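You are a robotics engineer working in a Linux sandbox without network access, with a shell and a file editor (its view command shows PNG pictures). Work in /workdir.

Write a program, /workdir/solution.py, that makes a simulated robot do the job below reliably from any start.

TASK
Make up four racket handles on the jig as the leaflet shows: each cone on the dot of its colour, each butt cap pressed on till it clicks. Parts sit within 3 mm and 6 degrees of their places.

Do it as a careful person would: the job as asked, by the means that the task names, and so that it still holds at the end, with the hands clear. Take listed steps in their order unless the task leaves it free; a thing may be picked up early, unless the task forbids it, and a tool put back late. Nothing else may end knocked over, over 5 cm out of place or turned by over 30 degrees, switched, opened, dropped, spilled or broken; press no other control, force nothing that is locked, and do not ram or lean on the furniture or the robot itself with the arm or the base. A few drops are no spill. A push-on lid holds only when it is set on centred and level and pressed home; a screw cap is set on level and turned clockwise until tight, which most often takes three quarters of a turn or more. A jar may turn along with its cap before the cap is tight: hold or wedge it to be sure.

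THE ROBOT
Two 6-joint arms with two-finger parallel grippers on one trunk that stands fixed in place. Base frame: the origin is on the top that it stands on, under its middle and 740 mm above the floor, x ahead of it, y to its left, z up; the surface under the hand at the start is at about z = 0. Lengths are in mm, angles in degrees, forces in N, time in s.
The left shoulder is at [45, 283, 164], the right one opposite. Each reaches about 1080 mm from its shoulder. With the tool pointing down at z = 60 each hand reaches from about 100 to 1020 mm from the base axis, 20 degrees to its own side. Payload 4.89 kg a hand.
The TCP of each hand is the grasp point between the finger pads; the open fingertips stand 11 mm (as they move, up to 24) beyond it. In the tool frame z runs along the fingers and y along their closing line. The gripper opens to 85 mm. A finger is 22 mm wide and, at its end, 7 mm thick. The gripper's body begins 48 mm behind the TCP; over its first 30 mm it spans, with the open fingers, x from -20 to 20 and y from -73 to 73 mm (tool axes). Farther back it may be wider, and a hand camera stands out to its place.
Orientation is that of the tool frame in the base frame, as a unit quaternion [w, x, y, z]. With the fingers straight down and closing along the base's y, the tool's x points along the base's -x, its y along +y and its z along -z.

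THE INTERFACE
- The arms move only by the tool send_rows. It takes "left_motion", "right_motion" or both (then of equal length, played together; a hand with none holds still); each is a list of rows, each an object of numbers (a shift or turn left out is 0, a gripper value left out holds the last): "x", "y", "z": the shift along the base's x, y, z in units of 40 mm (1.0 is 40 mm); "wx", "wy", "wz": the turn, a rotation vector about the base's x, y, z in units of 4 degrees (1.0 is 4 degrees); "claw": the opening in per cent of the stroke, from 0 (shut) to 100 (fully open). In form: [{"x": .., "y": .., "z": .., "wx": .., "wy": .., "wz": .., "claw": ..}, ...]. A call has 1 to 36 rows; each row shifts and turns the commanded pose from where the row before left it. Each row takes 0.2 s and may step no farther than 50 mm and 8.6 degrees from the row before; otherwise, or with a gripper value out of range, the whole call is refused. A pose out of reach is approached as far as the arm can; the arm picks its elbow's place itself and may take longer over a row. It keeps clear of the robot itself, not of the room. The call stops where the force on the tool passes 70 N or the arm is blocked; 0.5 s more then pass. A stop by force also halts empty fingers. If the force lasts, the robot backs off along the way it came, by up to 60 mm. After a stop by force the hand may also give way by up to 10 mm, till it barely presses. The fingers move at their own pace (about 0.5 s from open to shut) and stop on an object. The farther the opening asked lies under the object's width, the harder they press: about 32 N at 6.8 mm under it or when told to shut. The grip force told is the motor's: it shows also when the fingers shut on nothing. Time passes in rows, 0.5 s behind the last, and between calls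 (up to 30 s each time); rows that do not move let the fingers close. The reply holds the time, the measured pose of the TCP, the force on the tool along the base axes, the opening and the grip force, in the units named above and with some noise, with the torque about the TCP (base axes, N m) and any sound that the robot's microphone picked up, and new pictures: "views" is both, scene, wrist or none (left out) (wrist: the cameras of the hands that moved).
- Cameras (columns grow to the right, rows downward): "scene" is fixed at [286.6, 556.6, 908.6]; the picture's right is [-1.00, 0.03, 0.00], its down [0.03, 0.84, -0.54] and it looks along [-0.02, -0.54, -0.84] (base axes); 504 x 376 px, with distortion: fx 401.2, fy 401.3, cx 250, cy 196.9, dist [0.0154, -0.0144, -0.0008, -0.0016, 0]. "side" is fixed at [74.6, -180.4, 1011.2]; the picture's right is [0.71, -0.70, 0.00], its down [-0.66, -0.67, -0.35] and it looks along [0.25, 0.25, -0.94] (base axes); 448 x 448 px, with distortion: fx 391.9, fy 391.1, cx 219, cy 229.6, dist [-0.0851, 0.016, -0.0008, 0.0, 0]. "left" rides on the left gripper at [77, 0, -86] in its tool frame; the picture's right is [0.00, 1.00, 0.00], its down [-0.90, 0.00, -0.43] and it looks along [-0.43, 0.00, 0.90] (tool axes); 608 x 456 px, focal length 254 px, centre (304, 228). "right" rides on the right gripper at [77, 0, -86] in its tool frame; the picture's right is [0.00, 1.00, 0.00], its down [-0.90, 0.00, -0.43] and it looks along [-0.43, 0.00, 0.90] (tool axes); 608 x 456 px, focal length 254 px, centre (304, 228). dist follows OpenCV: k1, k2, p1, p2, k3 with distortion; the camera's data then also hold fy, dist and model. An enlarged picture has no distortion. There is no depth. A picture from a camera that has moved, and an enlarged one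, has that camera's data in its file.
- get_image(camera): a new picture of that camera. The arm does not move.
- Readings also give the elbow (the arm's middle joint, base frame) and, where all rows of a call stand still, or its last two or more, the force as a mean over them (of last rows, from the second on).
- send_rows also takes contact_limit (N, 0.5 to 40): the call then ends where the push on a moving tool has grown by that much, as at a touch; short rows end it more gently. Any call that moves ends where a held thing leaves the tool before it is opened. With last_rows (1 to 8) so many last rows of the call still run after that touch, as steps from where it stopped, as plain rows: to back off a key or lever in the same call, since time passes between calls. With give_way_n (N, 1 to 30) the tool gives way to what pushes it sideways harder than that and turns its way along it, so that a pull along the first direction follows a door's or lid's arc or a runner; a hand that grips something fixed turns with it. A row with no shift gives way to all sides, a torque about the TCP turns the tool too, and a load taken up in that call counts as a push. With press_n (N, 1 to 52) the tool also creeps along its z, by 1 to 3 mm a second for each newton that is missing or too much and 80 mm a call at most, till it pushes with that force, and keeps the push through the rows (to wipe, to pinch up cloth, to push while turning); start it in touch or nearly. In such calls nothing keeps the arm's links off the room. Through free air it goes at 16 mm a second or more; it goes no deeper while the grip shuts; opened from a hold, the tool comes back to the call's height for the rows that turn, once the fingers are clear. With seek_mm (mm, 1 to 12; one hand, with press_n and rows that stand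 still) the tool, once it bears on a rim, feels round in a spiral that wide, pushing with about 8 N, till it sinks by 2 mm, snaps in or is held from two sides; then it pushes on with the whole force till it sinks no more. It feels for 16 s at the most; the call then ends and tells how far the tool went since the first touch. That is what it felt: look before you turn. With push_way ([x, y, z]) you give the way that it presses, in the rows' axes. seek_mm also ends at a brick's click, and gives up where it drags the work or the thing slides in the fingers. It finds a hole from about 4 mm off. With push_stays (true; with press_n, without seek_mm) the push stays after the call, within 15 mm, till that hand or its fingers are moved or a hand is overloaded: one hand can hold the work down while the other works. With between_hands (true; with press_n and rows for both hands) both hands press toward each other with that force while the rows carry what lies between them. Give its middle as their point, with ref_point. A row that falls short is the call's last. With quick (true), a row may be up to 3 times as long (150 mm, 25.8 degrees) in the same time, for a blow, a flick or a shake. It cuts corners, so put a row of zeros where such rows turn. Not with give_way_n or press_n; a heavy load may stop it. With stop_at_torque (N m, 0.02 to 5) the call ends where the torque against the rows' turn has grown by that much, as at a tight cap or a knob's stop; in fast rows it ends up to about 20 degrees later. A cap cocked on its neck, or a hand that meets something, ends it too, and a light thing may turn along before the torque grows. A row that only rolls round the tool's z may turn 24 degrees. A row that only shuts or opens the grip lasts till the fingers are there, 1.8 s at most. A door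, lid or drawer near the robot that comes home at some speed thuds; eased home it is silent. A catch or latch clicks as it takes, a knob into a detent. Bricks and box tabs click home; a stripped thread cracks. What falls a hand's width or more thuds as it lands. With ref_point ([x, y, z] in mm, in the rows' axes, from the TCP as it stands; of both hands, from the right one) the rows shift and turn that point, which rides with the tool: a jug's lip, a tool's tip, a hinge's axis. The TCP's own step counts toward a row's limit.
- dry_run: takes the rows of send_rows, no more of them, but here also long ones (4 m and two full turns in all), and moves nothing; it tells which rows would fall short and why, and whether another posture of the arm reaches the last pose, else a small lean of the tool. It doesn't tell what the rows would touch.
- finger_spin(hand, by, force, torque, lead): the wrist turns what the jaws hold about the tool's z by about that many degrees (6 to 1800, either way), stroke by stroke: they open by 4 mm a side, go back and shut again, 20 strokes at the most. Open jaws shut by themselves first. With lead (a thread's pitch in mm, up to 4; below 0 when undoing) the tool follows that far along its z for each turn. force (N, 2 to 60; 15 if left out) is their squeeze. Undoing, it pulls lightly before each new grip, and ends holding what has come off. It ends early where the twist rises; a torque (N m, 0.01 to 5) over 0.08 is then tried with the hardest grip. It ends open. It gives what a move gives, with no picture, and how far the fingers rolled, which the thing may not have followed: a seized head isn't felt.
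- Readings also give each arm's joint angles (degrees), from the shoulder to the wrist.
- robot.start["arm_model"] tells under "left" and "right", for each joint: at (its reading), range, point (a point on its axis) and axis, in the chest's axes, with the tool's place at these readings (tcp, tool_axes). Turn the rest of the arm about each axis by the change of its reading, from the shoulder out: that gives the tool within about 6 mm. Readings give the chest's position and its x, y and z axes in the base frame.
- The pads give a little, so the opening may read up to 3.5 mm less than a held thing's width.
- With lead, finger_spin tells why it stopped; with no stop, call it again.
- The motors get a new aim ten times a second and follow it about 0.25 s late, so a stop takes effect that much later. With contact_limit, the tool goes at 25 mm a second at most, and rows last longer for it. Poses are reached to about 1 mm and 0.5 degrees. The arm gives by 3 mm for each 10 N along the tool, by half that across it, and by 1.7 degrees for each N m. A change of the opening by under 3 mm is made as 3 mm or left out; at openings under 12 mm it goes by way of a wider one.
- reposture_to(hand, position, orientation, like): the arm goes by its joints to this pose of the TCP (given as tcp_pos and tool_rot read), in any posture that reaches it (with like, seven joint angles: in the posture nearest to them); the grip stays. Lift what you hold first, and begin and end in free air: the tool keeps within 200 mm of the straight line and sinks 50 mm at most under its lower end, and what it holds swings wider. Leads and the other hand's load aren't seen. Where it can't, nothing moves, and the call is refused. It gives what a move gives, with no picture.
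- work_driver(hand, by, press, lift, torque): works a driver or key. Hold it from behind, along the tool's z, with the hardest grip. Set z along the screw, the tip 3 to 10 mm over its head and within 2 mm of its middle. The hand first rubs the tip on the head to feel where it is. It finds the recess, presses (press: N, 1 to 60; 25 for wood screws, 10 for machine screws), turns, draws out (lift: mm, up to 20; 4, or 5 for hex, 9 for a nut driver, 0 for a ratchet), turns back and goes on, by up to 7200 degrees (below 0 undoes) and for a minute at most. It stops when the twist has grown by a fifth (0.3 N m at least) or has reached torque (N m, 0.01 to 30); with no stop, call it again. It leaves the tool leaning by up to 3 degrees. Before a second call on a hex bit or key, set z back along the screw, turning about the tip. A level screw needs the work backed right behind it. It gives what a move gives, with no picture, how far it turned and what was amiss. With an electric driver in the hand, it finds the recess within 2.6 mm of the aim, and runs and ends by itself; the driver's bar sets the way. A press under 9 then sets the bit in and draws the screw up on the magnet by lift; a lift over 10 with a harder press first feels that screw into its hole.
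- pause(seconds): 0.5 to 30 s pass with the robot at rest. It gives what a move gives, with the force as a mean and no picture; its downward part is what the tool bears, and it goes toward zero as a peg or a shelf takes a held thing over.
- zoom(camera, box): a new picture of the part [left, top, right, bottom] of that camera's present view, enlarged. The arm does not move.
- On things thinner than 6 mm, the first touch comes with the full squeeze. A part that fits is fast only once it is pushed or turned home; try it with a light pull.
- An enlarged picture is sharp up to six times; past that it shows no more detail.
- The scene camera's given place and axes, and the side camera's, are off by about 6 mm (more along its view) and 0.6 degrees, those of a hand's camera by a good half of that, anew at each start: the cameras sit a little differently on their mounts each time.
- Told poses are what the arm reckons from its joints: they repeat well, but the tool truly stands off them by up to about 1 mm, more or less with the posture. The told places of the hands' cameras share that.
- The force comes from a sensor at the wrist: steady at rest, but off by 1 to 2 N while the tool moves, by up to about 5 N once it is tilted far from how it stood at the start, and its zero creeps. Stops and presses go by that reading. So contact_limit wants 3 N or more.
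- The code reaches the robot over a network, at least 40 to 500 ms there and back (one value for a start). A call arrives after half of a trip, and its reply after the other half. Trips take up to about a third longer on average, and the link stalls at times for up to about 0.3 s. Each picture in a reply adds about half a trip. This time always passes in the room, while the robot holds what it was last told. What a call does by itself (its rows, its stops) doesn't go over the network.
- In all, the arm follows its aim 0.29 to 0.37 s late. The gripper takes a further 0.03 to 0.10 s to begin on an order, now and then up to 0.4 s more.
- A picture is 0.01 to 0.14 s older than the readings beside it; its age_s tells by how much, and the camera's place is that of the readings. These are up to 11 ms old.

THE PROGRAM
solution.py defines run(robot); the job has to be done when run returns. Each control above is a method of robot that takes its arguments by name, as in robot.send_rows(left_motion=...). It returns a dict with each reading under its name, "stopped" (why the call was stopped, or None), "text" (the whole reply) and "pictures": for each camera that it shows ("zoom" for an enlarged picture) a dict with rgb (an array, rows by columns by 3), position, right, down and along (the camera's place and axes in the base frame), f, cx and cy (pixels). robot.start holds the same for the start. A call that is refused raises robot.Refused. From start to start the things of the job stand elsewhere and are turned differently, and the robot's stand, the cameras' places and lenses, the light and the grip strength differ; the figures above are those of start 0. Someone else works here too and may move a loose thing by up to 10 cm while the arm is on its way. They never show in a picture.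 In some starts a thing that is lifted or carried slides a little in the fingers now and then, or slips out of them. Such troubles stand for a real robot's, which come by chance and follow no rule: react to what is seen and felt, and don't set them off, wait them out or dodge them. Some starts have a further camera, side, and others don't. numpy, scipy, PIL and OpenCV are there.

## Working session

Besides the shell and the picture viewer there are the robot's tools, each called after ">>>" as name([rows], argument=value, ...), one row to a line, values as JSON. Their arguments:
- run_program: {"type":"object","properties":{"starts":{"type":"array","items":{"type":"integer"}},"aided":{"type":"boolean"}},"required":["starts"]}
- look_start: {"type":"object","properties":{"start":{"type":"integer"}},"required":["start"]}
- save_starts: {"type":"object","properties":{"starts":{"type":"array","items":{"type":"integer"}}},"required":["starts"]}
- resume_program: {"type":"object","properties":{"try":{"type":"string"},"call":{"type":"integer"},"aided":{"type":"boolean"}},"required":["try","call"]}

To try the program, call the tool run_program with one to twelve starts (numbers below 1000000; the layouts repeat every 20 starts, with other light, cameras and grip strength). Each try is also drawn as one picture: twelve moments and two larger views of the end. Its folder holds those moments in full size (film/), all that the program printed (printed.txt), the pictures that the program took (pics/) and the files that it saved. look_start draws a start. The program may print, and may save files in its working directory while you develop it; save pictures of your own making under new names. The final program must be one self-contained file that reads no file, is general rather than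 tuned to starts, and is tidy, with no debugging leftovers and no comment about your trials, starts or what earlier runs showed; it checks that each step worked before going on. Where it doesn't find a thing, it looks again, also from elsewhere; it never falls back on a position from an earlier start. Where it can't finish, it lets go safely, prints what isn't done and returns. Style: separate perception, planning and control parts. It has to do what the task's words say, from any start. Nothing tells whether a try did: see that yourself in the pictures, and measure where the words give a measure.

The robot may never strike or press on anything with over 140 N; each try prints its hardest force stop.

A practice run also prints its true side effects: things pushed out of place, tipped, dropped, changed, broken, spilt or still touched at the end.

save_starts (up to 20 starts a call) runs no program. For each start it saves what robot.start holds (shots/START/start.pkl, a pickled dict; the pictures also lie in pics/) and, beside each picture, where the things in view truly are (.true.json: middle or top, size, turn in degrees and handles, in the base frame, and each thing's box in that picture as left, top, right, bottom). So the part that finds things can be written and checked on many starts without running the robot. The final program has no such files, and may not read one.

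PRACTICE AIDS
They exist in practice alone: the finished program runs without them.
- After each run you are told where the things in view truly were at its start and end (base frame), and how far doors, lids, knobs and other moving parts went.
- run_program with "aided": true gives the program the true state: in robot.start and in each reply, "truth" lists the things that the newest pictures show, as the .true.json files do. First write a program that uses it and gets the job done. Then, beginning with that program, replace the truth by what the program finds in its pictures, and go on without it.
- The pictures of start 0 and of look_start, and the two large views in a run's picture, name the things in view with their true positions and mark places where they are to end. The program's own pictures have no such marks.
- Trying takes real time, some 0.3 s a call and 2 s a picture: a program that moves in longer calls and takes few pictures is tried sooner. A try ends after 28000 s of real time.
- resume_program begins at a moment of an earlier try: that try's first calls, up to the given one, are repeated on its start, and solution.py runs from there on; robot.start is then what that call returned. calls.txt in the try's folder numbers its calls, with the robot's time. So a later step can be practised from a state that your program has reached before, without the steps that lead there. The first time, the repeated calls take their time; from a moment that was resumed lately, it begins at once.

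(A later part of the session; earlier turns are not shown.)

```bash
cd /workdir && cat src/c_planning.py src/d_control.py
```

```text
# ======================================================================================
# Planning: grasps, ways in and out of the work, and routes between them
# ======================================================================================

STANDOFF = 90.0        # the empty hand looks at a part from this far back
HOVER = 8.0            # a part is lined up this far over where it goes on
WORK_GAP = 3.0         # the room that the hand needs at the work
LEAST_GAP = 1.5        # ... what it makes do with where there is no other way
TRAVEL_GAP = 22.0      # ... and the room that it keeps on its way
HEADROOM, SHELF_DEPTH = 645.0, 260.0   # the shelf over the back of the bench
LENS = np.array([77, 0, -86])          # a hand camera's place in the tool frame
DETOURS = 120          # places by way of which a route may go
STEEPEST = 58          # degrees that the tool may lean
POSTURE_SCALE = np.array([500, 400, 400, 250, 250, 90])   # mm of travel for each radian

# Where a part is gripped across its axis: (height of the pads' middle, width there, cost).
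GRIP_PLACES = {CONE: ((41.2, 25.4, 0), (30, 25.4, 4), (11, 18.4, 7)),
               HANDLE: ((132, 24, 0), (105, 24, 4), (75, 24, 4), (40, 24, 5)),
               CAP: ((7.5, 29.2, 0),)}
GRIP_DEPTH = {CONE: 8, HANDLE: 16, CAP: 2.5}   # how far the fingertips may go beyond that place


class Arm:
    """Kinematics of one arm with its elbow up.

    A posture is (bearing, rise of the upper arm, bend of the elbow, pitch, sway, roll) in radians.
    """

    def __init__(self, model, chest):
        base, shoulder, _, elbow, wrist, hub, flange = np.array(model["point"]) + chest
        across, last = np.array(model["axis"])[[1, 6]]
        centre = flange + (hub - flange) @ last * last
        self.shoulder = np.array([base[0], base[1], shoulder[2]])
        self.offset = (centre - base) @ across
        self.upper, self.fore = (length(np.cross(link, across))
                                 for link in (elbow - shoulder, wrist - elbow))
        self.wrist, self.hand = length(centre - hub), length(model["tcp"] + chest - centre)
        self.column = rod(self.shoulder * (1, 1, 0), self.shoulder, 68)

    @staticmethod
    def plane(bearing):
        cos, sin = np.cos(bearing), np.sin(bearing)
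        return np.stack([cos, sin, 0 * cos], -1), np.stack([-sin, cos, 0 * cos], -1)

    def posture(self, poses):
        """The postures for tool poses, and which of them the arm can take with some to spare."""
        x, z = poses[..., :3, 0], poses[..., :3, 2]
        centre = poses[..., :3, 3] - self.hand * z - self.shoulder
        radius = np.maximum(length(centre[..., :2]), abs(self.offset))
        bearing = np.arctan2(centre[..., 1], centre[..., 0]) - np.arcsin(self.offset / radius)
        ahead, across = self.plane(bearing)
        link = np.cross(z, across)
        link /= length(link)[..., None] + 1e-9
        wrist = centre - self.wrist * link
        out, up = np.sum(wrist * ahead, -1), wrist[..., 2]
        bend = np.arccos(np.clip((out ** 2 + up ** 2 - self.upper ** 2 - self.fore ** 2)
                                 / (2 * self.upper * self.fore), -1, 1))
        rise = np.arctan2(up, out) + np.arctan2(self.fore * np.sin(bend),
                                                self.upper + self.fore * np.cos(bend))
        pitch = np.arctan2(link[..., 2], np.sum(link * ahead, -1))
        sway = np.arcsin(np.clip(np.sum(z * across, -1), -1, 1))
        roll = np.arctan2(np.sum(x * np.cross(link, z), -1), -np.sum(x * link, -1))
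        fine = ((radius > abs(self.offset) + 25) & (bend > np.radians(22)) & (bend < np.radians(156))
                & (np.abs(roll) < np.radians(166)))
        return np.stack([bearing, rise, bend, pitch, sway, roll], -1), fine

    def chain(self, postures):
        """The tool poses of postures, and the arm's links as (start, end, radius)."""
        bearing, rise, bend, pitch, sway, roll = np.moveaxis(postures, -1, 0)
        ahead, across = self.plane(bearing)

        def raised(angle):
            return np.cos(angle)[..., None] * ahead + np.sin(angle)[..., None] * (0, 0, 1)

        inward = np.sign(self.offset) * across
        shoulder = self.shoulder + 0 * ahead
        elbow = shoulder + self.upper * raised(rise)
        wrist = elbow + self.fore * raised(rise - bend)
        link = raised(pitch)
        hub = wrist + self.offset * across
        centre = hub + self.wrist * link
        z = np.cos(sway)[..., None] * raised(pitch - np.pi / 2) + np.sin(sway)[..., None] * across
        x = np.sin(roll)[..., None] * np.cross(link, z) - np.cos(roll)[..., None] * link
        poses = np.zeros(bearing.shape + (4, 4))
        poses[..., :3, :] = np.stack([x, np.cross(z, x), z, centre + self.hand * z], -1)
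        poses[..., 3, 3] = 1
        return poses, [(shoulder, shoulder + 138 * inward, 72),
                       (shoulder + 138 * inward, elbow + 138 * inward, 84),
                       (elbow + 138 * inward, elbow + 7 * inward, 72),
                       (elbow + 7 * inward, wrist + 7 * inward, 56),
                       (wrist - 10 * inward, hub, 50),
                       (hub - 15 * link, centre, 50),
                       (centre - 15 * z, centre + (self.hand - 112) * z, 46)]

    def body(self, pose, thickest=np.inf):
        """The arm as things, with its tool at a pose."""
        links = self.chain(self.posture(pose)[0])[1]
        return [self.column] + [rod(start, end, min(radius, thickest)) for start, end, radius in links]

    def screens(self, pose):
        """What of the arm can come between a camera and the bench."""
        return self.body(pose, 66)[:5]


def link_distance(points, start, end, radius):
    """How far each set of points is from the capsule that goes with it."""
    points, axis = points - start[:, None], (end - start)[:, None]
    share = np.clip(np.sum(points * axis, -1) / np.sum(axis * axis, -1), 0, 1)
    return length(points - share[..., None] * axis) - radius


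@lru_cache(maxsize=None)
def skin(shape):
    return np.vstack([piece.skin(6 if piece in shape.body else 14) for piece in shape.pieces])


@dataclass(eq=False)
class Grasp:
    held: np.ndarray     # the part's pose in the tool frame
    width: float         # of the part between the pads
    opening: int         # of the fingers as they come and go
    cost: float


def holds(shape):
    """Yields the ways to have a part between pads that are at the origin and close along y.

    Each is (the part's pose, its width there, cost).
    """
    for (height, width, cost), pitch in product(GRIP_PLACES[shape], range(-180, 180, 15)):
        seen_end_on = shape is not CAP and -60 <= pitch <= -30
        yield turn(y=pitch) @ shift(z=-height), width, cost + 3 * seen_end_on
    if shape is not HANDLE:
        for roll in (-90, 90):
            yield turn(x=roll) @ shift(z=-shape.top / 2), shape.top, 6


@lru_cache(maxsize=None)
def grasps(shape):
    """The holds of a part, with the pads more or less deep and the fingers more or less open."""
    deepest = GRIP_DEPTH[shape]
    pads = [(0, deepest, 0), (0, min(deepest, 4) - 1, 0.8)]
    pads += [(side * 5, depth, cost) for side in (-1, 1)
             for depth, cost in ((min(deepest, 6), 0.5), (1, 1.2))]
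    found = []
    for (pose, width, hold_cost), (aside, depth, cost) in product(holds(shape), pads):
        held = shift(aside, 0, fingertip(width) - depth) @ DOWN @ pose
        points = carry(held, skin(shape))
        if min(piece.distance(points).min() for piece in gripper(round(width)).extras) > WORK_GAP:
            found += [Grasp(held, width, round(width + spare), hold_cost + cost + spare_cost)
                      for spare, spare_cost in ((15, 0), (10, 1.5))]
    return found


def lean_cost(tools, steepest=STEEPEST):
    degrees = lean(-tools[..., :3, 2])
    return np.where(degrees > steepest, np.inf, 0.8 * (degrees / 15) ** 1.5)


@dataclass(eq=False)
class Target:
    """The poses that a part may have at the work, and the way of the full hand from there:

    straight up by `rise`, then along the tool's z by `back`.
    """
    poses: np.ndarray
    rise: float = 0.0
    back: float = 0.0
    steepest: float = STEEPEST


@dataclass(eq=False)
class Access:
    """A way to the work: the part's pose there, the tool's pose, and what it costs."""
    part: np.ndarray
    tool: np.ndarray
    posture: np.ndarray
    cost: float


@dataclass(eq=False)
class Plan:
    side: str
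    part: Thing
    grasp: Grasp
    pick: Access
    cost: float


class Planner:
    def __init__(self, bench, arms, tool_pose):
        self.bench, self.arms, self.tool_pose = bench, arms, tool_pose
        self.parks = {side: shift(127, 188 * sign, 680) @ DOWN for side, sign in SIDES.items()}
        self.parked = {side: arms[side].body(pose) + [Thing(gripper(85), pose)]
                       for side, pose in self.parks.items()}

    def present(self, side):
        return self.arms[side].posture(self.tool_pose(side))[0]

    def stations(self):
        """The stations in the order of the work: a handle near a shoulder is in that arm's way."""
        def clearance(station):
            top = self.bench.seat(CAP, station).centre
            return min(length(top - arm.shoulder) for arm in self.arms.values())
        return sorted(range(len(STATIONS)), key=clearance, reverse=True)

    def gaps(self, side, postures, opening, load=None, slack=0.0):
        """For each posture the room between the arm and each obstacle; the other arm is parked.

        The arm's links, though not its hand, are taken as thinner by the `slack`.
        """
        arm = self.arms[side]
        tools, links = arm.chain(postures)
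        carried = skin(gripper(opening))
        if load is not None:
            carried = np.vstack([carried, carry(load.pose, skin(load.shape)[::2])])
        hand = carry(tools, carried)
        balls, radii = [], []
        for start, end, radius in links:
            for share in np.linspace(0, 1, int(length(end - start).max() / 35) + 2):
                balls.append(start + share * (end - start))
                radii.append(radius - slack)
        points = np.concatenate([hand, np.stack(balls, 1)], 1)
        radii = np.concatenate([np.zeros(len(carried)), radii])
        x, y, z = np.moveaxis(points, -1, 0)
        (_, right), (wall, left) = self.bench.low, self.bench.high
        room = (z, wall - x, left - y, y - right, np.maximum(wall - SHELF_DEPTH - x, HEADROOM - z))
        columns = [(gap - radii).min(1) for gap in room] + [arm.column.distance(hand).min(1)]
        columns += [link_distance(hand, *links[i]).min(1) for i in (1, 3)]
        low = points.min(0) - radii[:, None] - TRAVEL_GAP
        high = points.max(0) + radii[:, None] + TRAVEL_GAP
        others = [thing for name in SIDES if name != side for thing in self.parked[name]]
        for thing in self.bench.things() + others:
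            for piece in thing.shape.pieces:
                corners = carry(thing.pose, piece.corners)
                near = ((high > corners.min(0)) & (low < corners.max(0))).all(1)
                local = (points[:, near] - thing.pose[:3, 3]) @ thing.pose[:3, :3]
                columns.append((piece.distance(local) - radii[near]).min(1, initial=TRAVEL_GAP))
        return np.minimum(np.stack(columns, 1), TRAVEL_GAP)

    def accesses(self, side, target, held, opening):
        """The ways to have the tool at a target; the empty hand comes or goes along the tool's z."""
        tools = target.poses @ inverse(held)
        costs = lean_cost(tools, target.steepest)
        parts, tools, costs = (array[np.isfinite(costs)] for array in (target.poses, tools, costs))
        steps = [(up, 0) for up in np.linspace(0, target.rise, 5)] + [(target.rise, target.back)]
        steps += [(0, STANDOFF * share) for share in (0.15, 0.35, 0.65, 1)]
        tracks = np.stack([shift(z=up) @ tools @ shift(z=-off) for up, off in steps], 1)
        postures, fine = self.arms[side].posture(tracks)
        found = []
        for i in np.flatnonzero(fine.all(1)):
            gaps = self.gaps(side, postures[i], opening).min(0)
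            if gaps.min() >= LEAST_GAP:
                bends = np.degrees(postures[i, :, 2])
                strain = max(45 - bends.min(), 0) / 15 + max(bends.max() - 148, 0) / 8
                crowding = np.sum(3 * ramp(gaps, 16, 0) ** 2 + 8 * ramp(gaps, WORK_GAP, LEAST_GAP))
                found.append(Access(parts[i], tools[i], postures[i, 0], costs[i] + strain + crowding))
        return found

    def blindness(self, side, tool, part):
        """What it costs to look at a part from a tool pose: it may be hidden, or was missed from there."""
        lens = carry(tool, LENS)[0]
        marks = carry(part.pose, np.vstack([ring(part.shape.width / 3, z, 4) for z in (0, part.shape.top)]))
        sights = np.linspace(lens, marks, 40)[:-3]
        others = [thing for thing in self.bench.things() if thing is not part]
        for name, arm in self.arms.items():
            others += arm.screens(tool if name == side else self.parks[name])
        hidden = np.any([thing.distance(sights) < 1 for thing in others], axis=(0, 1)).mean()
        tried = sum(length(lens - eye) < 40 for eye in self.bench.vain_looks)
        return 12 * hidden ** 2 + 30 * (hidden > 0.7) + 6 * tried

    @staticmethod
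    def travel_cost(start, end):
        return length((end - start) * POSTURE_SCALE) / 700

    def by_effort(self, side, accesses):
        """Accesses in the order of their cost with the way there."""
        here = self.present(side)
        return sorted(accesses, key=lambda access: access.cost + self.travel_cost(here, access.posture))

    def lift(self, part):
        """How far a part has to rise to be free of pegs, pins and the parts beside it."""
        lowest = carry(part.pose, part.shape.corners)[:, 2].min()
        on_jig = self.bench.ground(part.centre) == JIG_TOP
        return max((PIN_TOP + 25 if on_jig else 68 if part.shape is HANDLE else 85) - lowest, 30)

    def plans(self, parts, target, sides, dearest=np.inf):
        """Yields the ways, cheapest first, to take one of the parts so that it can go to a target.

        `sides` gives the hands that may do it, each with what it costs to use it; no grasp
        may cost more than `dearest`.
        """
        waiting = []
        for part, grasp in product(parts, grasps(parts[0].shape)):
            to_tool = inverse(grasp.held)
            least = (lean_cost(part.variants() @ to_tool).min()
                     + lean_cost(target.poses @ to_tool, target.steepest).min())
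            if np.isfinite(least) and grasp.cost <= dearest:
                waiting += [(least + grasp.cost + cost, side, part, grasp) for side, cost in sides.items()]
        ready, places = [], {}
        for least, side, part, grasp in sorted(waiting, key=lambda entry: entry[0]):
            while ready and ready[0].cost < least + 3.5:
                yield ready.pop(0)
< truncated 86 characters >p.held, grasp.opening)
            if picks and (side, grasp) not in places:
                places[side, grasp] = self.accesses(side, target, grasp.held, grasp.opening)
            for pick in picks if places.get((side, grasp)) else []:
                onward = min(place.cost + self.travel_cost(pick.posture, place.posture) / 2
                             for place in places[side, grasp])
                there = (self.travel_cost(self.present(side), pick.posture)
                         + self.blindness(side, pick.tool @ shift(z=-STANDOFF), part))
                ready.append(Plan(side, part, grasp, pick,
                                  sides[side] + grasp.cost + there + pick.cost + onward))
            ready.sort(key=lambda plan: plan.cost)
        yield from ready

    @staticmethod
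    def seating(seat):
        """The target for a part that goes on the jig; from its end the camera sees where it goes."""
        rise = MOUTH[seat.shape] - SEAT[seat.shape] + HOVER
        if seat.shape is CAP:
            return Target(seat.variants(), rise, back=55, steepest=36)
        return Target(seat.variants(), rise, back=20)

    def rest_spots(self, shape):
        """A few even places for a part, with room for a leaning hand and within both arms' reach."""
        bench = self.bench
        spots = grid((150, -360), (bench.high[0] - 150, 360), 15).reshape(-1, 3)
        spots[:, 2] = bench.ground(spots)
        reach = np.min([length((spots - arm.shoulder)[:, :2]) for arm in self.arms.values()], axis=0)
        costs = length(spots - bench.jig.pose[:3, 3]) / 3 + 3 * np.maximum(340 - reach, 0)
        for height, weight in ((40, 20), (200, 4)):
            room = np.min([thing.distance(spots + (0, 0, height)) for thing in bench.things()], axis=0)
            costs += weight * np.maximum(height - room, 0)
        for radius in np.linspace(20, 25 + shape.top / 2, 4):
            rim = spots[:, None] + ring(radius, 2, 24)
            bumpy = np.min([thing.distance(rim) for thing in bench.things()], axis=0) < 1.5
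            costs += 1000 * (bumpy | (bench.ground(rim) != spots[:, 2:])).any(1)
        for _ in range(3):
            spot = spots[costs.argmin()]
            yield spot
            costs[length(spots - spot) < 100] = np.inf

    @staticmethod
    def rest_poses(shape, spot, tilt):
        return np.array([shift(*spot) @ pose for pose in attitudes(shape, tilt)[::3]])

    @staticmethod
    def resting(part, poses):
        return Target(np.concatenate([replace(part, pose=pose).variants() for pose in poses]), 60)

    def rests(self, part):
        """Yields the targets at which a part can be put down."""
        for tilt, spot in product(REST_TILTS[part.shape], self.rest_spots(part.shape)):
            yield self.resting(part, self.rest_poses(part.shape, spot, tilt))

    def stopovers(self, part, target):
        """Yields rests from which a part gets to a target, directly or by way of the rests before."""
        def onward_cost(pose, goal):
            plans = self.plans([replace(part, pose=pose)], goal, dict.fromkeys(SIDES, 0), dearest=1.2)
            return next((plan.cost for plan in plans), np.inf)

        goals = {None: target}
        for tilt, spot in product(REST_TILTS[part.shape], self.rest_spots(part.shape)):
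            poses = self.rest_poses(part.shape, spot, tilt)
            for goal in [goal for other, goal in goals.items() if other != tilt]:
                costs = np.array([onward_cost(pose, goal) for pose in poses])
                if np.isfinite(costs.min()):
                    rest = self.resting(part, poses[costs < costs.min() + 2.5])
                    goals.setdefault(tilt, rest)
                    yield rest
                    break
        if len(goals) > 1:
            yield from self.rests(part)

    def viewpoints(self, side, point, distance):
        """The ways to have the open hand point at something from a distance."""
        target = Target(np.array([shift(*point) @ turn(z=angle) for angle in range(0, 360, 30)]))
        return [access for pitch in (0, -20, 20)
                for access in self.accesses(side, target, shift(z=distance) @ DOWN @ turn(y=pitch), 85)]

    def inspections(self, side, part):
        """The ways to look at a part from close by, the best first."""
        places = self.viewpoints(side, part.centre, 190)
        for place in places:
            place.cost += 3 * self.blindness(side, place.tool, part)
        return self.by_effort(side, places)

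    def presses(self, side, cap):
        """The ways to have the shut fingers' lowest edge just over the middle of a cap."""
        found = []
        for pitch in (0, -15, 15, -30, 30):
            edge = shift(-11 * np.sign(pitch), 0, fingertip(0)) @ DOWN @ turn(y=pitch)
            found += self.accesses(side, Target(cap.variants()), edge @ shift(z=-CAP.top - HOVER), 0)
        return found

    @staticmethod
    def between(start, end, step):
        count = int(length((end - start) * POSTURE_SCALE) / step) + 2
        return np.linspace(start, end, count)

    def route(self, side, goal, opening, load=None):
        """The legs, each a run of tool poses, that take a hand to a goal clear of everything."""
        arm = self.arms[side]
        ends = np.array([self.present(side), arm.posture(goal)[0]])
        tools = arm.chain(ends)[0]
        random = np.random.default_rng(0)
        detours = arm.chain(ends[0] + random.random((DETOURS, 1)) * (ends[1] - ends[0]))[0]
        detours[:, :2, 3] += random.uniform(-150, 150, (DETOURS, 2))
        detours[:, 2, 3] = random.uniform(tools[:, 2, 3].min() - 20, tools[:, 2, 3].max() + 170, DETOURS)
        above = [shift(z=up) @ pose for pose in tools for up in (30, 70, 120, 180)]
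        postures, fine = arm.posture(np.concatenate([above, detours]))
        for slack in (0, TRAVEL_GAP - WORK_GAP):
            path = self.shortest_path(np.vstack([ends, postures[fine]]),
                                      partial(self.gaps, side, opening=opening, load=load, slack=slack))
            if path is not None:
                return [arm.chain(self.between(start, end, 4))[0] for start, end in zip(path, path[1:])]
        return None

    def shortest_path(self, nodes, gaps_of):
        """Postures that lead from the first node to the second and nowhere get closer to a thing."""
        gaps = gaps_of(nodes)
        free = (gaps >= np.minimum(gaps[0], gaps[1]) - 1).all(1)
        nodes, gaps = nodes[free], gaps[free]
        costs = length((nodes[:, None] - nodes) * POSTURE_SCALE) + 40
        clear = set()
        for _ in range(400):
            before = dijkstra(costs, indices=0, return_predecessors=True)[1]
            if before[1] < 0:
                break
            path = [1]
            while path[0] != 0:
                path.insert(0, before[path[0]])
            legs = list(zip(path, path[1:]))
            for a, b in (leg for leg in legs if leg not in clear):
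                passing = gaps_of(self.between(nodes[a], nodes[b], 12))
                if (passing < np.minimum(gaps[a], gaps[b]) - 2).any():
                    costs[a, b] = costs[b, a] = 0
                    break
                clear.add((a, b))
            else:
                return nodes[path]
        return None


# ======================================================================================
# Control: the robot's calls, the hands' moves and the taking of pictures
# ======================================================================================

MOST_ROWS = 36
ARM_GIVE = 0.5         # mm for each N along the tool
STILL = {"x": 0}
TILES = [(left, 74, left + 288, 290) for left in (24, 160, 296)]


class Link:
    """Passes calls to the robot, keeps its latest readings and counts the clicks that it hears."""

    def __init__(self, robot):
        self.robot, self.readings, self.clicks = robot, robot.start, 0

    def call(self, control, **arguments):
        try:
            reply = getattr(self.robot, control)(**arguments)
        except self.robot.Refused as refusal:
            raise Trouble(f"{control} was refused: {refusal}") from refusal
        if "left_tcp_pos" in reply:
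            self.readings = reply
        heard = [line for line in reply["text"].splitlines() if line.startswith("heard")]
        self.clicks += any("snap" in line or "click" in line for line in heard)
        return reply


def row(move, rotation=(0, 0, 0)):
    values = np.concatenate([np.divide(move, 40), np.divide(rotation, 4)])
    return dict(zip(("x", "y", "z", "wx", "wy", "wz"), values.tolist()))


class Hand:
    def __init__(self, link, side):
        self.link, self.side = link, side
        self.load = None     # the held part, in the tool frame
        self.span = 0.0      # its width between the pads
        self.opening = 85    # to which the fingers open

    @property
    def pose(self):
        pose = shift(*self.link.readings[f"{self.side}_tcp_pos"])
        w, x, y, z = self.link.readings[f"{self.side}_tool_rot"]
        pose[:3, :3] = Rotation.from_quat([x, y, z, w]).as_matrix()
        return pose

    @property
    def width(self):
        return max(round(self.link.readings[f"{self.side}_width"]), 0)

    @property
    def held(self):
        """The held part in the base frame."""
        return replace(self.load, pose=self.pose @ self.load.pose)

    def near(self, pose, distance, degrees):
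        move, rotation = difference(self.pose, pose)
        return length(move) < distance and length(rotation) < degrees

    def send(self, rows, **options):
        """Plays rows, and tells why they were stopped, if they were."""
        for first in range(0, len(rows), MOST_ROWS):
            motion = {f"{self.side}_motion": rows[first:first + MOST_ROWS]}
            stopped = self.link.call("send_rows", **motion, **options)["stopped"]
            if self.load and abs(self.width - self.span) > 5:
                lost, self.load = self.load, None
                raise Trouble(f"the {lost.label} has slipped out of the fingers")
            if stopped:
                return stopped
        return None

    def rows(self, poses):
        return [row(*difference(start, end)) for start, end in zip([self.pose, *poses], poses)]

    def line(self, goal, step):
        """Poses, a step apart, on the straight way to a goal."""
        start = self.pose
        move, rotation = difference(start, goal)
        count = int(max(length(move) / step, length(rotation) / min(step, 7))) + 1
        return [shift(*start[:3, 3] + share * move) @ turn(*share * rotation) @ shift(*-start[:3, 3]) @ start
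                for share in np.linspace(0, 1, count + 1)[1:]]

    def thin(self, poses, step, degrees):
        """As few of a fine run of poses as keep each step within bounds."""
        kept = [self.pose]
        for pose, following in zip(poses, poses[1:]):
            move, rotation = difference(kept[-1], following)
            if length(move) > step or length(rotation) > degrees:
                kept.append(pose)
        return kept[1:] + [poses[-1]]

    def reaches(self, poses):
        """Whether the robot agrees that it can follow a fine run of poses."""
        rows = self.rows(self.thin(poses, 90, 25))[:MOST_ROWS]
        return "every row is in reach" in self.link.call("dry_run", **{f"{self.side}_motion": rows})["text"]

    def follow(self, poses):
        """Goes through free air along a run of poses."""
        stopped = self.send(self.rows(self.thin(poses, 40, 7)) + [STILL] * 2)
        if stopped or not self.near(poses[-1], 6, 4):
            raise Trouble(f"the {self.side} arm did not get there: {stopped or 'it fell short'}")

    def glide(self, goal):
        self.follow(self.line(goal, 4))

    def aim(self, goal, point):
        """Goes to a pose and trims it till a point of the tool frame is as it would be there."""
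        self.glide(goal)
        for _ in range(4):
            error = (carry(goal, point) - carry(self.pose, point))[0] * (1, 1, 0)
            if np.abs(error).max() < 0.6:
                break
            self.send([row(np.round(error))] + [STILL] * 2)

    def touch(self, move, step, limit):
        """Shifts the tool till it meets a force, and tells whether it did."""
        count = int(np.ceil(length(move) / step))
        return bool(count and self.send([row(np.divide(move, count))] * count + [STILL], contact_limit=limit))

    def feel(self, move, step=5.0, limit=7.0):
        """Shifts the tool till something stops it twice at the same place; tells whether it did."""
        way, start, left = np.divide(move, length(move) + 1e-9), self.pose[:3, 3], length(move)
        while left > 0.5 and self.touch(way * left, step, limit):
            before, left = left, length(move) - (self.pose[:3, 3] - start) @ way
            if before - left < 1.5:
                return True
        return False

    def push(self, force, **options):
        """Presses straight down with a force, and eases off again by as much as the arm gave."""
        self.send([STILL] * 6, press_n=force, push_way=[0, 0, -1], **options)
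        self.send([row((0, 0, ARM_GIVE * force)), STILL])

    def spread(self, opening):
        """Sets the empty fingers, or lets go of what they hold."""
        self.load, self.opening = None, opening
        if abs(self.width - opening) > 2:
            self.send([{"claw": opening / 0.85}, STILL])

    def shut(self):
        self.send([{"claw": 0}, STILL, STILL])


class Eyes:
    """Takes pictures with the hand cameras and masks the robot in them."""

    def __init__(self, link, hands, arms):
        self.link, self.hands, self.arms = link, hands, arms
        self.cameras = {side: Camera() for side in SIDES}

    def look(self, side):
        picture = self.link.call("get_image", camera=side)["pictures"][side]
        masks = []
        for name, hand in self.hands.items():
            masks += self.arms[name].screens(hand.pose) + [Thing(gripper(hand.width), hand.pose)]
        return View(picture, self.cameras[side], masks)

    def enlarge(self, side, whole, box):
        picture = self.link.call("zoom", camera=side, box=[int(edge) for edge in box])["pictures"]["zoom"]
        return View(picture, self.cameras[side], whole.masks, whole)

    def close_up(self, side, whole, points, margin):
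        """An enlarged picture of some points and so many mm round them."""
        pixels = whole.project(points)
        span = np.ptp(pixels, axis=0) + 2 * margin * whole.scale(points.mean(0))
        size = np.clip(np.ceil(max(span / (4, 3))), 26, whole.size[0] // 4) * np.array([4, 3])
        corner = np.clip(np.round((pixels.min(0) + pixels.max(0) - size) / 2), 0, whole.size - size)
        return self.enlarge(side, whole, [*corner, *corner + size])

    def overview(self, side):
        """A whole picture and enlarged tiles of it."""
        whole = self.look(side)
        return whole, [self.enlarge(side, whole, box) for box in TILES]
```

```bash
cd /workdir && cat src/a_model.py
```

```text
"""Makes up four racket handles on the jig: the cones, then the handles, then the butt caps.

Lengths are in mm. A pose is a 4 x 4 matrix in the base frame. The frame of a part lies in the
middle of the end that goes on first, with z along its axis and x and y square to its flats.
"""
from collections import Counter
from dataclasses import dataclass, field, replace
from functools import lru_cache, partial
from itertools import chain, product

import cv2
import numpy as np
from scipy.sparse.csgraph import dijkstra
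from scipy.spatial.transform import Rotation

# ======================================================================================
# Model: poses, shapes and what is known of the bench
# ======================================================================================

SIDES = {"right": -1, "left": 1}
COLOURS = ("green", "red", "blue", "yellow")
JIG_TOP, PIN_TOP, BOARD_TOP = 26.0, 121.0, 8.0
STATIONS = (-105.0, -35.0, 35.0, 105.0)
DOT_RADIUS = 21.15
DOWN = np.diag([-1.0, 1.0, -1.0, 1.0])


class Trouble(Exception):
    """A step did not go as planned."""


def shift(x=0.0, y=0.0, z=0.0):
    pose = np.eye(4)
    pose[:3, 3] = x, y, z
    return pose


def turn(x=0.0, y=0.0, z=0.0):
    """The pose that turns by a rotation vector, given in degrees."""
    pose = np.eye(4)
    pose[:3, :3] = cv2.Rodrigues(np.radians([x, y, z]))[0]
    return pose


def inverse(pose):
    return np.linalg.inv(pose)


def carry(pose, points):
    """Points as one pose, or each of a stack of poses, places them."""
    return points @ np.swapaxes(pose[..., :3, :3], -1, -2) + pose[..., None, :3, 3]


def difference(start, end):
    """The shift and the rotation vector (degrees) that lead from one pose to another."""
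    rotation = Rotation.from_matrix(end[:3, :3] @ start[:3, :3].T)
    return end[:3, 3] - start[:3, 3], rotation.as_rotvec(degrees=True)


def length(vectors):
    return np.linalg.norm(vectors, axis=-1)


def lean(axis):
    """Degrees between a direction and straight up."""
    return np.degrees(np.arccos(np.clip(axis[..., 2], -1, 1)))


def heading(pose):
    return np.degrees(np.arctan2(pose[1, 0], pose[0, 0]))


def ring(radius, z, sides=40, x=0.0, y=0.0):
    """Corners of a level polygon; the radius is that of its flats."""
    angles = (np.arange(sides) + 0.5) * 2 * np.pi / sides
    reach = radius / np.cos(np.pi / sides)
    return np.c_[x + reach * np.cos(angles), y + reach * np.sin(angles), np.full(sides, z)]


class Piece:
    """A convex piece of a shape, bounded by a box or by a cylinder along z."""

    def __init__(self, corners, cylinder):
        self.corners, self.cylinder = corners, cylinder
        self.middle = (corners.max(0) + corners.min(0)) / 2
        self.half = (corners.max(0) - corners.min(0)) / 2
        self.radius = length((corners - self.middle)[:, :2]).max()

    def distance(self, points):
        over = np.abs(points - self.middle)
        if self.cylinder:
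            over = np.stack([length(over[..., :2]) - self.radius, over[..., 2] - self.half[2]], -1)
        else:
            over = over - self.half
        return length(np.maximum(over, 0)) + np.minimum(over.max(-1), 0)

    def skin(self, spacing):
        """Points spread over the piece's bounds."""
        counts = np.ceil(2 * self.half / spacing).astype(int) + 1
        if self.cylinder:
            levels = np.linspace(-self.half[2], self.half[2], counts[2])
            return self.middle + np.vstack([ring(0.93 * self.radius, z, 8) for z in levels])
        grid = np.array(list(product(*(np.linspace(-1, 1, n) for n in counts))))
        return self.middle + grid[np.abs(grid).max(1) == 1] * self.half


def block(xs, ys, zs):
    return Piece(np.array(list(product(xs, ys, zs)), float), cylinder=False)


def lathe(profile, sides=40, x=0.0, y=0.0):
    """A piece made of rings, each given as (z, radius)."""
    return Piece(np.vstack([ring(r, z, sides, x, y) for z, r in profile]), cylinder=True)


def peg(x, y, top):
    return lathe([(0, 4), (top, 4)], 12, x, y)


@dataclass(eq=False)
class Shape:
    name: str
    body: list                                  # the pieces that make its outline
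    extras: list = field(default_factory=list)  # pins, pegs and rims
    spots: list = field(default_factory=list)   # rings of another colour on its top
    tone: str = None                            # its colour, if all of its kind share one
    symmetry: int = 180                         # degrees about z that leave it as it was
    tilts: tuple = (0,)                         # the tilts that it can rest at
    contrast: float = 0.16                      # the step that a picture makes at its outline
    sheens: tuple = (0,)                        # how far inside its outline its tone may begin

    def __post_init__(self):
        self.corners = np.vstack([piece.corners for piece in self.body])
        self.size = np.ptp(self.corners, axis=0)
        self.middle = (self.corners.max(0) + self.corners.min(0)) / 2
        self.pieces = self.body + self.extras
        self.width, self.top = self.size[:2].min(), self.corners[:, 2].max()


def board(name, half, pegs, peg_top):
    rims = [block((end * half, end * (half - 5)), (-75, 75), (0, 13)) for end in (-1, 1)]
    return Shape(name, [block((-half, half), (-75, 75), (0, BOARD_TOP))],
                 extras=rims + [peg(x, y, peg_top) for x, y in pegs], tone="brown")


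CONE = Shape("cone", [lathe([(0, 6.25), (19.5, 8.6)]),
                      lathe([(19.5, 8.6), (37, 12.6), (49.2, 12.7)])],
             symmetry=15, tilts=(0, 80, 180), contrast=0.45, sheens=(0, 1.5, 3))
HANDLE = Shape("handle", [lathe([(11.5, 12), (148.5, 12), (150, 10.6)], 8),
                          lathe([(0, 8.75), (11.5, 8.75)])],
               tone="wood", symmetry=45, tilts=(0, 90))
CAP = Shape("butt cap", [lathe([(0, 14.4), (13.7, 14.6), (15, 13.5)], 8)],
            spots=[ring(8, 15.1)], tone="dark", symmetry=45, tilts=(0, 22, 88, 180),
            contrast=0.35)
JIG = Shape("jig", [block((-143.6, 143.6), (-34.1, 34.1), (JIG_TOP - 0.5, JIG_TOP))],
            extras=[block((-145, 145), (-35, 35), (0, JIG_TOP))]
            + [peg(x, 0, PIN_TOP) for x in STATIONS],
            spots=[ring(DOT_RADIUS, JIG_TOP, x=x) for x in STATIONS], tone="grey")
DOTS = Shape("dots", [lathe([(JIG_TOP, DOT_RADIUS + 2)], x=x) for x in STATIONS])
TRAY_PEGS = list(product((8, 88), (-36, 36)))
TRAY = board("cone board", 130, TRAY_PEGS, 33)
RACK = board("handle board", 85, product((-40, 40), (-36, 36)), 43)
LEAFLET = Shape("leaflet", [block((0, 330), (-225, 225), (-150, 0))])
LEAFLET_SLOPE = 54
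POST = Shape("post", [block((-75, 85), (-45, 45), (0, 100))])

PARTS = (CONE, HANDLE, CAP)                      # in the order of the leaflet
SEAT = {CONE: JIG_TOP, HANDLE: 64.0, CAP: 203.5}  # height of a part's frame once it is home
MOUTH = {CONE: PIN_TOP, HANDLE: PIN_TOP, CAP: 214.0}  # ... and where it begins to go on
REST_TILTS = {CONE: (0, 80, 180), HANDLE: (90, 0), CAP: (0, 88, 180)}  # how it may be put down


@dataclass(eq=False)
class Thing:
    shape: Shape
    pose: np.ndarray
    colour: str = None
    score: float = 0.0
    examined: bool = False   # whether it has been seen from close by

    @property
    def tone(self):
        return self.colour or self.shape.tone

    @property
    def centre(self):
        return carry(self.pose, self.shape.middle)[0]

    @property
    def tilt(self):
        return lean(self.pose[:3, 2])

    @property
    def label(self):
        return f"{self.colour} {self.shape.name}" if self.colour else self.shape.name

    def distance(self, points):
        local = (points - self.pose[:3, 3]) @ self.pose[:3, :3]
        return np.min([piece.distance(local) for piece in self.shape.pieces], axis=0)

    def variants(self):
        """All poses in which it would look as it does."""
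        return np.array([self.pose @ turn(z=angle) for angle in range(0, 360, self.shape.symmetry)])


def rod(start, end, radius):
    """A cylinder that encloses the capsule between two points."""
    span = length(end - start)
    pose = shift(*start)
    pose[:3, :3] = Rotation.align_vectors([end - start], [[0, 0, 1]])[0].as_matrix()
    return Thing(Shape("rod", [lathe([(-radius, radius), (span + radius, radius)], 12)]), pose)


def edging(thing):
    """A band round the rim of a board or of the jig."""
    (x, y), zs = thing.shape.size[:2] / 2, (0, thing.shape.top)
    walls = [block((side * (x - 6), side * (x + 5)), (-y - 5, y + 5), zs) for side in (-1, 1)]
    walls += [block((-x, x), (side * (y - 3), side * (y + 5)), zs) for side in (-1, 1)]
    return Thing(Shape("edging", walls), thing.pose)


def fingertip(opening):
    """How far the fingertips stand beyond the TCP."""
    return np.sqrt(57.15 ** 2 - (opening / 2 - 4.9) ** 2) - 32.5


@lru_cache(maxsize=None)
def gripper(opening):
    """The gripper in the tool frame: its body is the fingers' ends, the rest are extras."""
    inner, tip = opening / 2, fingertip(opening)
    ends, rest = [], [block((-20, 20), (-30, 30), (-80, -48)),
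                      block((36, 96), (-23, 23), (-120, -76)),
                      block((-54, -26), (-23, 23), (-120, -80))]
    for side in (-1, 1):
        def span(near, far):
            return side * near, side * far
        ends += [block((-11, 11), span(inner, inner + 7.2), (tip - 37.5, tip)),
                 block((-8, 8), span(inner + 7.2, inner + 13.5), (tip - 40, tip - 6.5))]
        rest += [block((-17, 17), span(inner + 2, inner + 24), (tip - 55, tip - 38)),
                 block((-19, 19), span(inner, min(inner + 40, 74)), (tip - 75, tip - 52)),
                 block((-19, 19), span(28, 62 + inner / 3.5), (-98, tip - 75))]
    return Shape("gripper", ends, rest)


class Bench:
    """What is known of the bench and of how far the job has come."""

    def __init__(self):
        self.low = self.high = None   # corners (x, y) of the free top
        self.clutter = []
        self.jig = None
        self.dots = None              # the colour of each station
        self.boards = []
        self.loose = []
        self.mirages = []             # parts that a close look did not bear out
        self.vain_looks = []          # the camera's places at such looks
        self.seated = set()           # (shape, station)
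        self.clicked = set()          # stations whose cap has clicked

    def seat(self, shape, station):
        """The part as it stands once it is home."""
        pose = self.jig.pose @ shift(STATIONS[station], 0, SEAT[shape])
        return Thing(shape, pose, self.dots[station] if shape is CONE else None)

    def assembly(self):
        return [self.seat(shape, station) for shape in PARTS for station in range(len(STATIONS))
                if (shape, station) in self.seated]

    def assembly_without(self, station):
        return [self.seat(shape, other) for shape, other in self.seated if other != station]

    def things(self):
        jig = [self.jig] + self.assembly() if self.jig else []
        return [Thing(POST, np.eye(4))] + self.clutter + jig + self.boards + self.loose

    def ground(self, points):
        """The height of what a thing would rest on at these places."""
        height = np.zeros(points.shape[:-1])
        for thing in self.boards + ([self.jig] if self.jig else []):
            local = (points[..., :2] - thing.pose[:2, 3]) @ thing.pose[:2, :2]
            height[(np.abs(local) < thing.shape.size[:2] / 2).all(-1)] = thing.shape.top
        return height
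```

```bash
cd /workdir && sed -n 1,330p src/b_perception.py
```

```text
# ======================================================================================
# Perception: finding the shapes in the pictures of the hand cameras
# ======================================================================================

MOVED = 115.0                        # how far round its old place a thing is looked for
BRUSH = np.ones((7, 7), np.uint8)    # the finest detail that a map of the bench keeps


def ramp(value, zero, one):
    return np.clip((value - zero) / (one - zero), 0, 1)


# How much a pixel is of a tone, from a = log(red / green), b = log(green / blue) and the
# brightness, all three relative to the bench top.
TONES = {
    "top": lambda a, b, light: ramp(np.hypot(a, b / 2), 0.09, 0.05),
    "red": lambda a, b, light: ramp(a - b, 0.25, 0.55) * ramp(a, 0.15, 0.35),
    "green": lambda a, b, light: (0.35 * ramp(a, 0, -0.15) * ramp(b, 0.2, 0.5)
                                  + 0.65 * ramp(np.minimum(-a, b + 0.3), 0.2, 0.45)),
    "blue": lambda a, b, light: (0.3 * ramp(-a - b, 0, 0.25) * ramp(a, 0.1, 0)
                                 + 0.7 * ramp(np.minimum(0.1 - a, -b), 0.3, 0.48)),
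    "yellow": lambda a, b, light: ramp(b - 1.5 * a, 0.15, 0.4) * ramp(a, -0.3, -0.15),
    "wood": lambda a, b, light: (ramp(a, 0.025, 0.085) * ramp(a, 0.22, 0.15)
                                 * ramp(b, 0, 0.06) * ramp(b, 0.5, 0.35)),
    "brown": lambda a, b, light: ramp(a, 0.08, 0.17) * ramp(a, 0.5, 0.35) * ramp(b, 0, 0.1),
    "grey": lambda a, b, light: ramp(np.hypot(a + 0.11, b + 0.24), 0.22, 0.1),
    "dark": lambda a, b, light: ((0.6 * ramp(light, 0.75, 0.45) + 0.4 * ramp(light, 0.4, 0.1))
                                 * ramp((a + b) * (light + 0.03), 0.125, 0.04)
                                 * ramp(np.hypot(a, b + 0.15), 0.65, 0.45)),
    "vivid": lambda a, b, light: ramp(np.hypot(a, b), 0.45, 0.6),
}


def sample(image, pixels):
    """Values of a picture at (column, row) places; zero outside it."""
    places = np.resize(np.clip(pixels - 0.5, -9, 9999), (pixels.size // 512 + 1, 256, 2))
    values = cv2.remap(image, places.astype(np.float32), None, cv2.INTER_LINEAR)
    values = values.reshape(-1, *image.shape[2:])[:pixels.size // 2]
    return values.reshape(pixels.shape[:-1] + image.shape[2:])


class Camera:
    """What has been learnt of a hand camera: its colour balance and the error of its mount."""

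    def __init__(self):
        self.balance = None
        self.mount = np.eye(4)
        self.calibrated = False


class View:
    """A picture with its geometry. The masks are things that hide what lies behind them."""

    def __init__(self, picture, camera, masks=(), whole=None):
        self.camera, self.masks = camera, list(masks)
        self.f, self.principal = picture["f"], np.array([picture["cx"], picture["cy"]])
        self.told = shift(*picture["position"])
        axes = np.array([picture["right"], picture["down"], picture["along"]])
        self.told[:3, :3] = Rotation.from_matrix(axes.T).as_matrix()
        rgb = cv2.GaussianBlur(picture["rgb"].astype(np.float32), (0, 0), 0.8)
        self.size = np.array(rgb.shape[1::-1])
        if camera.balance is None:
            camera.balance = self.bench_colour(rgb)
        rgb /= camera.balance
        rgb /= self.exposure(rgb, whole)
        self.light = rgb.mean(2)
        logs = np.log(rgb + 0.03)
        self.a, self.b = logs[..., 0] - logs[..., 1], logs[..., 1] - logs[..., 2]
        self.contrast = np.dstack([self.light, np.diff(rgb, axis=2) * np.float32([5, 2])])
        self.tones = {}

    def bench_colour(self, rgb):
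        """The commonest colour of the top in front of the robot."""
        pixels = self.project(grid((100, -450), (420, 450), 8).reshape(-1, 3))
        colours = sample(rgb, pixels)
        colours = colours[colours.min(1) > 0]
        hues = np.diff(np.log(colours), axis=1)
        usual = np.median(hues, axis=0)
        for _ in range(5):
            alike = np.abs(hues - usual).max(1) < 0.06
            usual = hues[alike].mean(0)
        return np.median(colours[alike], axis=0).astype(np.float32)

    def exposure(self, rgb, whole):
        """The brightness of the bench top; an enlargement takes it from its whole picture."""
        light = rgb.mean(2)
        if whole is None:
            hues = np.diff(np.log(rgb + 0.03), axis=2)
            return np.percentile(light[np.abs(hues).max(2) < 0.06], 70)
        pixels = grid((4, 4), self.size - 4, 8)[..., :2]
        same = (pixels - self.principal) * whole.f / self.f + whole.principal
        return np.median(sample(light, pixels) / (sample(whole.light, same) + 1e-3))

    @property
    def eye(self):
        return self.told @ self.camera.mount

    def tone(self, name):
        if name not in self.tones:
            self.tones[name] = TONES[name](self.a, self.b, self.light).astype(np.float32)
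        return self.tones[name]

    def pixels(self, points):
        """Where points of the camera's own frame show."""
        return points[..., :2] / np.maximum(points[..., 2:], 1) * self.f + self.principal

    def project(self, points):
        eye = self.eye
        return self.pixels((points - eye[:3, 3]) @ eye[:3, :3])

    def scale(self, point):
        """Pixels to the mm at a point."""
        return self.f / max((point - self.eye[:3, 3]) @ self.eye[:3, 2], 1)

    def open_area(self, others=(), behind=None):
        """One where no mask and none of the other things shows (in front of `behind`, if given)."""
        area = np.ones(self.size[::-1], np.uint8)
        eye = self.eye
        masks = [mask for mask in self.masks if behind is None or self.screens(mask, behind)]
        for thing in masks + list(others):
            for piece in thing.shape.pieces:
                if behind is not None and thing in others and not self.hides(thing, piece, behind):
                    continue
                corners = carry(inverse(eye) @ thing.pose, piece.corners)
                corners = corners[corners[:, 2] > 10]
                if len(corners) > 2:
                    hull = cv2.convexHull(np.round(self.pixels(corners) - 0.5).astype(np.int32))
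                    cv2.fillConvexPoly(area, hull, 0)
        border = 1 + 2 * int(np.ceil(self.f / 300))
        return cv2.erode(area, np.ones((border, border), np.uint8)).astype(np.float32)

    def screens(self, mask, thing):
        """Whether a mask lies at the lines of sight to a thing."""
        corners = carry(thing.pose, np.vstack([piece.skin(40) for piece in thing.shape.body]))
        return mask.distance(np.linspace(self.eye[:3, 3], corners, 30)).min() < 12

    @staticmethod
    def hides(thing, piece, other):
        """Whether a piece reaches high enough to hide some of another thing from above."""
        return carry(thing.pose, piece.corners)[:, 2].max() > other.centre[2] + 2


def grid(low, high, step):
    """Points on the plane z = 0, rows along y and columns along x."""
    x, y = np.meshgrid(np.arange(low[0], high[0], step), np.arange(low[1], high[1], step))
    return np.stack([x, y, np.zeros_like(x)], -1).astype(float)


def trace(corners, pixels, count):
    """Points round the convex hull of projected corners, their outward normals, and the hull."""
    order = cv2.convexHull(pixels.astype(np.float32), returnPoints=False)[:, 0]
    corners, pixels = corners[order], pixels[order]
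    sides = np.roll(pixels, -1, 0) - pixels
    spans = length(sides) + 1e-9
    normals = sides[:, ::-1] * (1, -1) / spans[:, None]
    normals *= np.sign(np.sum(normals * (pixels - pixels.mean(0))))
    ends = np.cumsum(spans)
    along = (np.arange(count) + 0.5) * ends[-1] / count
    side = np.searchsorted(ends, along)
    share = 1 - (ends[side] - along) / spans[side]
    points = corners[side] + share[:, None] * (np.roll(corners, -1, 0) - corners)[side]
    return points, normals[side], (normals, np.sum(normals * pixels, 1))


def outline(view, shape, placed, count):
    """Edge points of a shape placed in the camera's frame, and normals that lead out of its tone."""
    def pixels(points):
        return view.pixels(carry(placed, points))

    weights = np.array([piece.half.sum() for piece in shape.body])
    traces = [trace(piece.corners, pixels(piece.corners), int(count * weight / weights.sum()))
              for piece, weight in zip(shape.body, weights)]
    edges = []
    for points, normals, hull in traces:
        outer = np.ones(len(points), bool)
        for _, _, other in traces:
            if other is not hull:
                outer &= (pixels(points) @ other[0].T - other[1]).max(1) > -0.1
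        edges.append((points[outer], normals[outer]))
    if placed[:3, 2] @ placed[:3, 3] < -0.3 * length(placed[:3, 3]):
        for spot in shape.spots:
            points, normals, _ = trace(spot, pixels(spot), count // 2)
            edges.append((points, -normals))
    return np.vstack([e[0] for e in edges]), np.vstack([e[1] for e in edges])


def edge_depth(scale):
    """How many pixels to either side of an edge the picture is read."""
    return np.clip(0.7 * scale, 2, 6)


def distinctness(shape, within, without):
    """How surely the step between two samples of a picture is that of a shape's outline."""
    step = length(within - without) / ((within + without)[..., 0] / 2 + 0.05)
    return ramp(step, 0.45 * shape.contrast, shape.contrast)


def find_edges(view, thing, pixels, normals, reach, scale):
    """For each point the offset along its normal of the edge where a thing ends, and its worth.

    `reach` is how many pixels off the edge is expected.
    """
    step = max(0.5, reach / 6)
    pad = int(np.ceil(edge_depth(scale) / step))
    half = int(np.ceil(2.5 * reach / step)) + pad + 2
    offsets = np.arange(-half, half + 1) * step
    lines = pixels[:, None] + offsets[:, None] * normals[:, None]
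    tones = [sample(view.tone(thing.tone), lines - sheen * scale * normals[:, None])
             for sheen in thing.shape.sheens]
    contrast = sample(view.contrast, lines)
    gate = ramp(np.max(tones, 0)[:, :-2 * pad] - tones[0][:, 2 * pad:], 0, 0.5)
    gate *= distinctness(thing.shape, contrast[:, :-2 * pad], contrast[:, 2 * pad:])
    slope = np.sum(np.gradient(contrast, axis=1) ** 2, -1)
    offsets, slope = offsets[pad:-pad], slope[:, pad:-pad]
    best = (gate * np.sqrt(slope) * np.exp(-0.5 * (offsets / reach) ** 2)).argmax(1)
    weights = slope * np.exp(-0.5 * ((offsets - offsets[best, None]) / max(step, 1.2)) ** 2) + 1e-12
    return weights @ offsets / weights.sum(1), gate[np.arange(len(best)), best]


def adjust(sightings, thing, spread, reach):
    """The parameters that lay a thing's outline on the edges of some pictures.

    A sighting is (view, open area, function from the parameters to the thing's pose in the
    camera's frame). The parameters are expected near zero, within their `spread`.
    """
    spread = np.append(spread, 0.35)   # the last one takes up the blur's swelling of the outline
    values = np.zeros(len(spread))
    for reach_now in np.geomspace(reach, 0.3, 12):
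        normal, pull = np.diag(spread ** -2.0), -values * spread ** -2.0
        for view, area, place in sightings:
            placed = place(values)
            scale = view.f / max(carry(placed, thing.shape.middle)[0, 2], 1)
            points, normals = outline(view, thing.shape, placed, 110)
            pixels = view.pixels(carry(placed, points))
            width = max(reach_now * scale, 1.2)
            offsets, worth = find_edges(view, thing, pixels, normals, width, scale)
            slopes = np.ones((len(points), len(values)))
            for i, nudge in enumerate(np.eye(len(values))[:-1] * 0.01):
                moved = view.pixels(carry(place(values + nudge), points))
                slopes[:, i] = np.sum((moved - pixels) * normals, 1) / 0.01
            errors = offsets - values[-1]
            weights = worth * sample(area, pixels) / (1 + (1.2 * errors / width) ** 2) ** 2
            weights *= 12 / len(points) / max(0.35, 0.06 * scale, width / 12) ** 2
            normal += slopes.T @ (weights[:, None] * slopes)
            pull += slopes.T @ (weights * errors)
        values += np.linalg.solve(normal, pull)
    return values[:-1]


def support(view, area, thing):
    """How well a picture bears a thing out, from 0 to 1, and the share of it that is in sight."""
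    placed = inverse(view.eye) @ thing.pose
    points, normals = outline(view, thing.shape, placed, 110)
    pixels = view.pixels(carry(placed, points))
    scale = view.scale(thing.centre)
    across, slack = edge_depth(scale) * normals, max(1.3, 0.45 * scale)
    offsets, worth = find_edges(view, thing, pixels, normals, 1.5 * slack, scale)
    shown = sample(area, pixels) > 0.5
    distinct = shown * distinctness(thing.shape, sample(view.contrast, pixels - across),
                                    sample(view.contrast, pixels + across))
    toned = shown * sample(view.tone(thing.tone), pixels - across)
    borne_out = np.sum(shown & (worth > 0.3) & (np.abs(offsets) < slack))
    against_its_like = distinct[(worth <= 0.3) & (toned > 0.15)].sum()
    share = borne_out / max(shown.sum() - 0.8 * against_its_like, 25)
    return share * ramp(np.percentile(toned, 90), 0.3, 0.5), shown.mean()


def fit(view, area, thing, spread, reach, axes=np.eye(4), pivot=None):
    """The thing at the pose near its own that suits a picture best, with that pose's score.

    `spread` tells how far it may shift (mm) along and turn (degrees) about the given axes.
    """
    frame = axes.copy()
    frame[:3, 3] = thing.centre if pivot is None else pivot
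    to_camera, own = inverse(view.eye) @ frame, inverse(frame) @ thing.pose

    def moved(values):
        return shift(*values[:3]) @ turn(*values[3:6]) @ own

    values = adjust([(view, area, lambda v: to_camera @ moved(v))], thing, np.maximum(spread, 0.01), reach)
    fitted = replace(thing, pose=frame @ moved(values))
    fitted.score = support(view, area, fitted)[0]
    return fitted


def attitudes(shape, tilt):
    """The ways in which a shape can rest at a tilt, each on z = 0 with its middle over the origin."""
    if tilt % 180:
        angles = range(0, 360, 45 if tilt < 45 else 10)
    else:
        angles = range(0, shape.symmetry, 15 if shape in PARTS else 3)
    tilted = turn(y=tilt) @ shift(*-shape.middle)
    lowest = min(carry(tilted, piece.corners)[:, 2].min() for piece in shape.pieces)
    return [shift(z=-lowest) @ turn(z=angle) @ tilted for angle in angles]


def guesses(view, area, sought, tilt, places, band):
    """Rough poses, best first, at which the tone fills the outline and stops outside it."""
    shape, tone = sought.shape, view.tone(sought.tone)
    poses = attitudes(shape, tilt)
    centres = places + carry(poses[0], shape.middle)[0]
    pixels = view.project(centres)
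    blur = max(int(0.7 * shape.width * view.scale(centres.mean(0))), 1)
    likely = sample(cv2.blur(ramp(tone, 0.3, 0.5) * area, (blur, blur)), pixels) > 0.15
    places = places[likely]
    tiles = np.floor(places[:, :2] / max(90, 2 * shape.width)) @ (1, 1000)
    found = []
    for tile in np.unique(tiles):
        group = places[tiles == tile]
        middle = group.mean(0)
        scores = []
        for pose in poses:
            points, normals = outline(view, shape, inverse(view.eye) @ shift(*middle) @ pose, 36)
            pixels = view.project(carry(pose, points) + group[:, None])
            across = normals * max(band * view.scale(middle), 1.5)
            drop = sample(tone, pixels - across) - sample(tone, pixels + across)
            scores.append((drop * sample(area, pixels)).mean(1))
        found += [replace(sought, pose=shift(*place) @ poses[best], score=score) for place, best, score
                  in zip(group, np.argmax(scores, 0), np.max(scores, 0)) if score > 0.15]
    return sorted(found, key=lambda thing: -thing.score)


def flat(places):
    """The ground for things that stand on the bare top."""
    return 0.0


def label_mismatch(view, area, cap):
```

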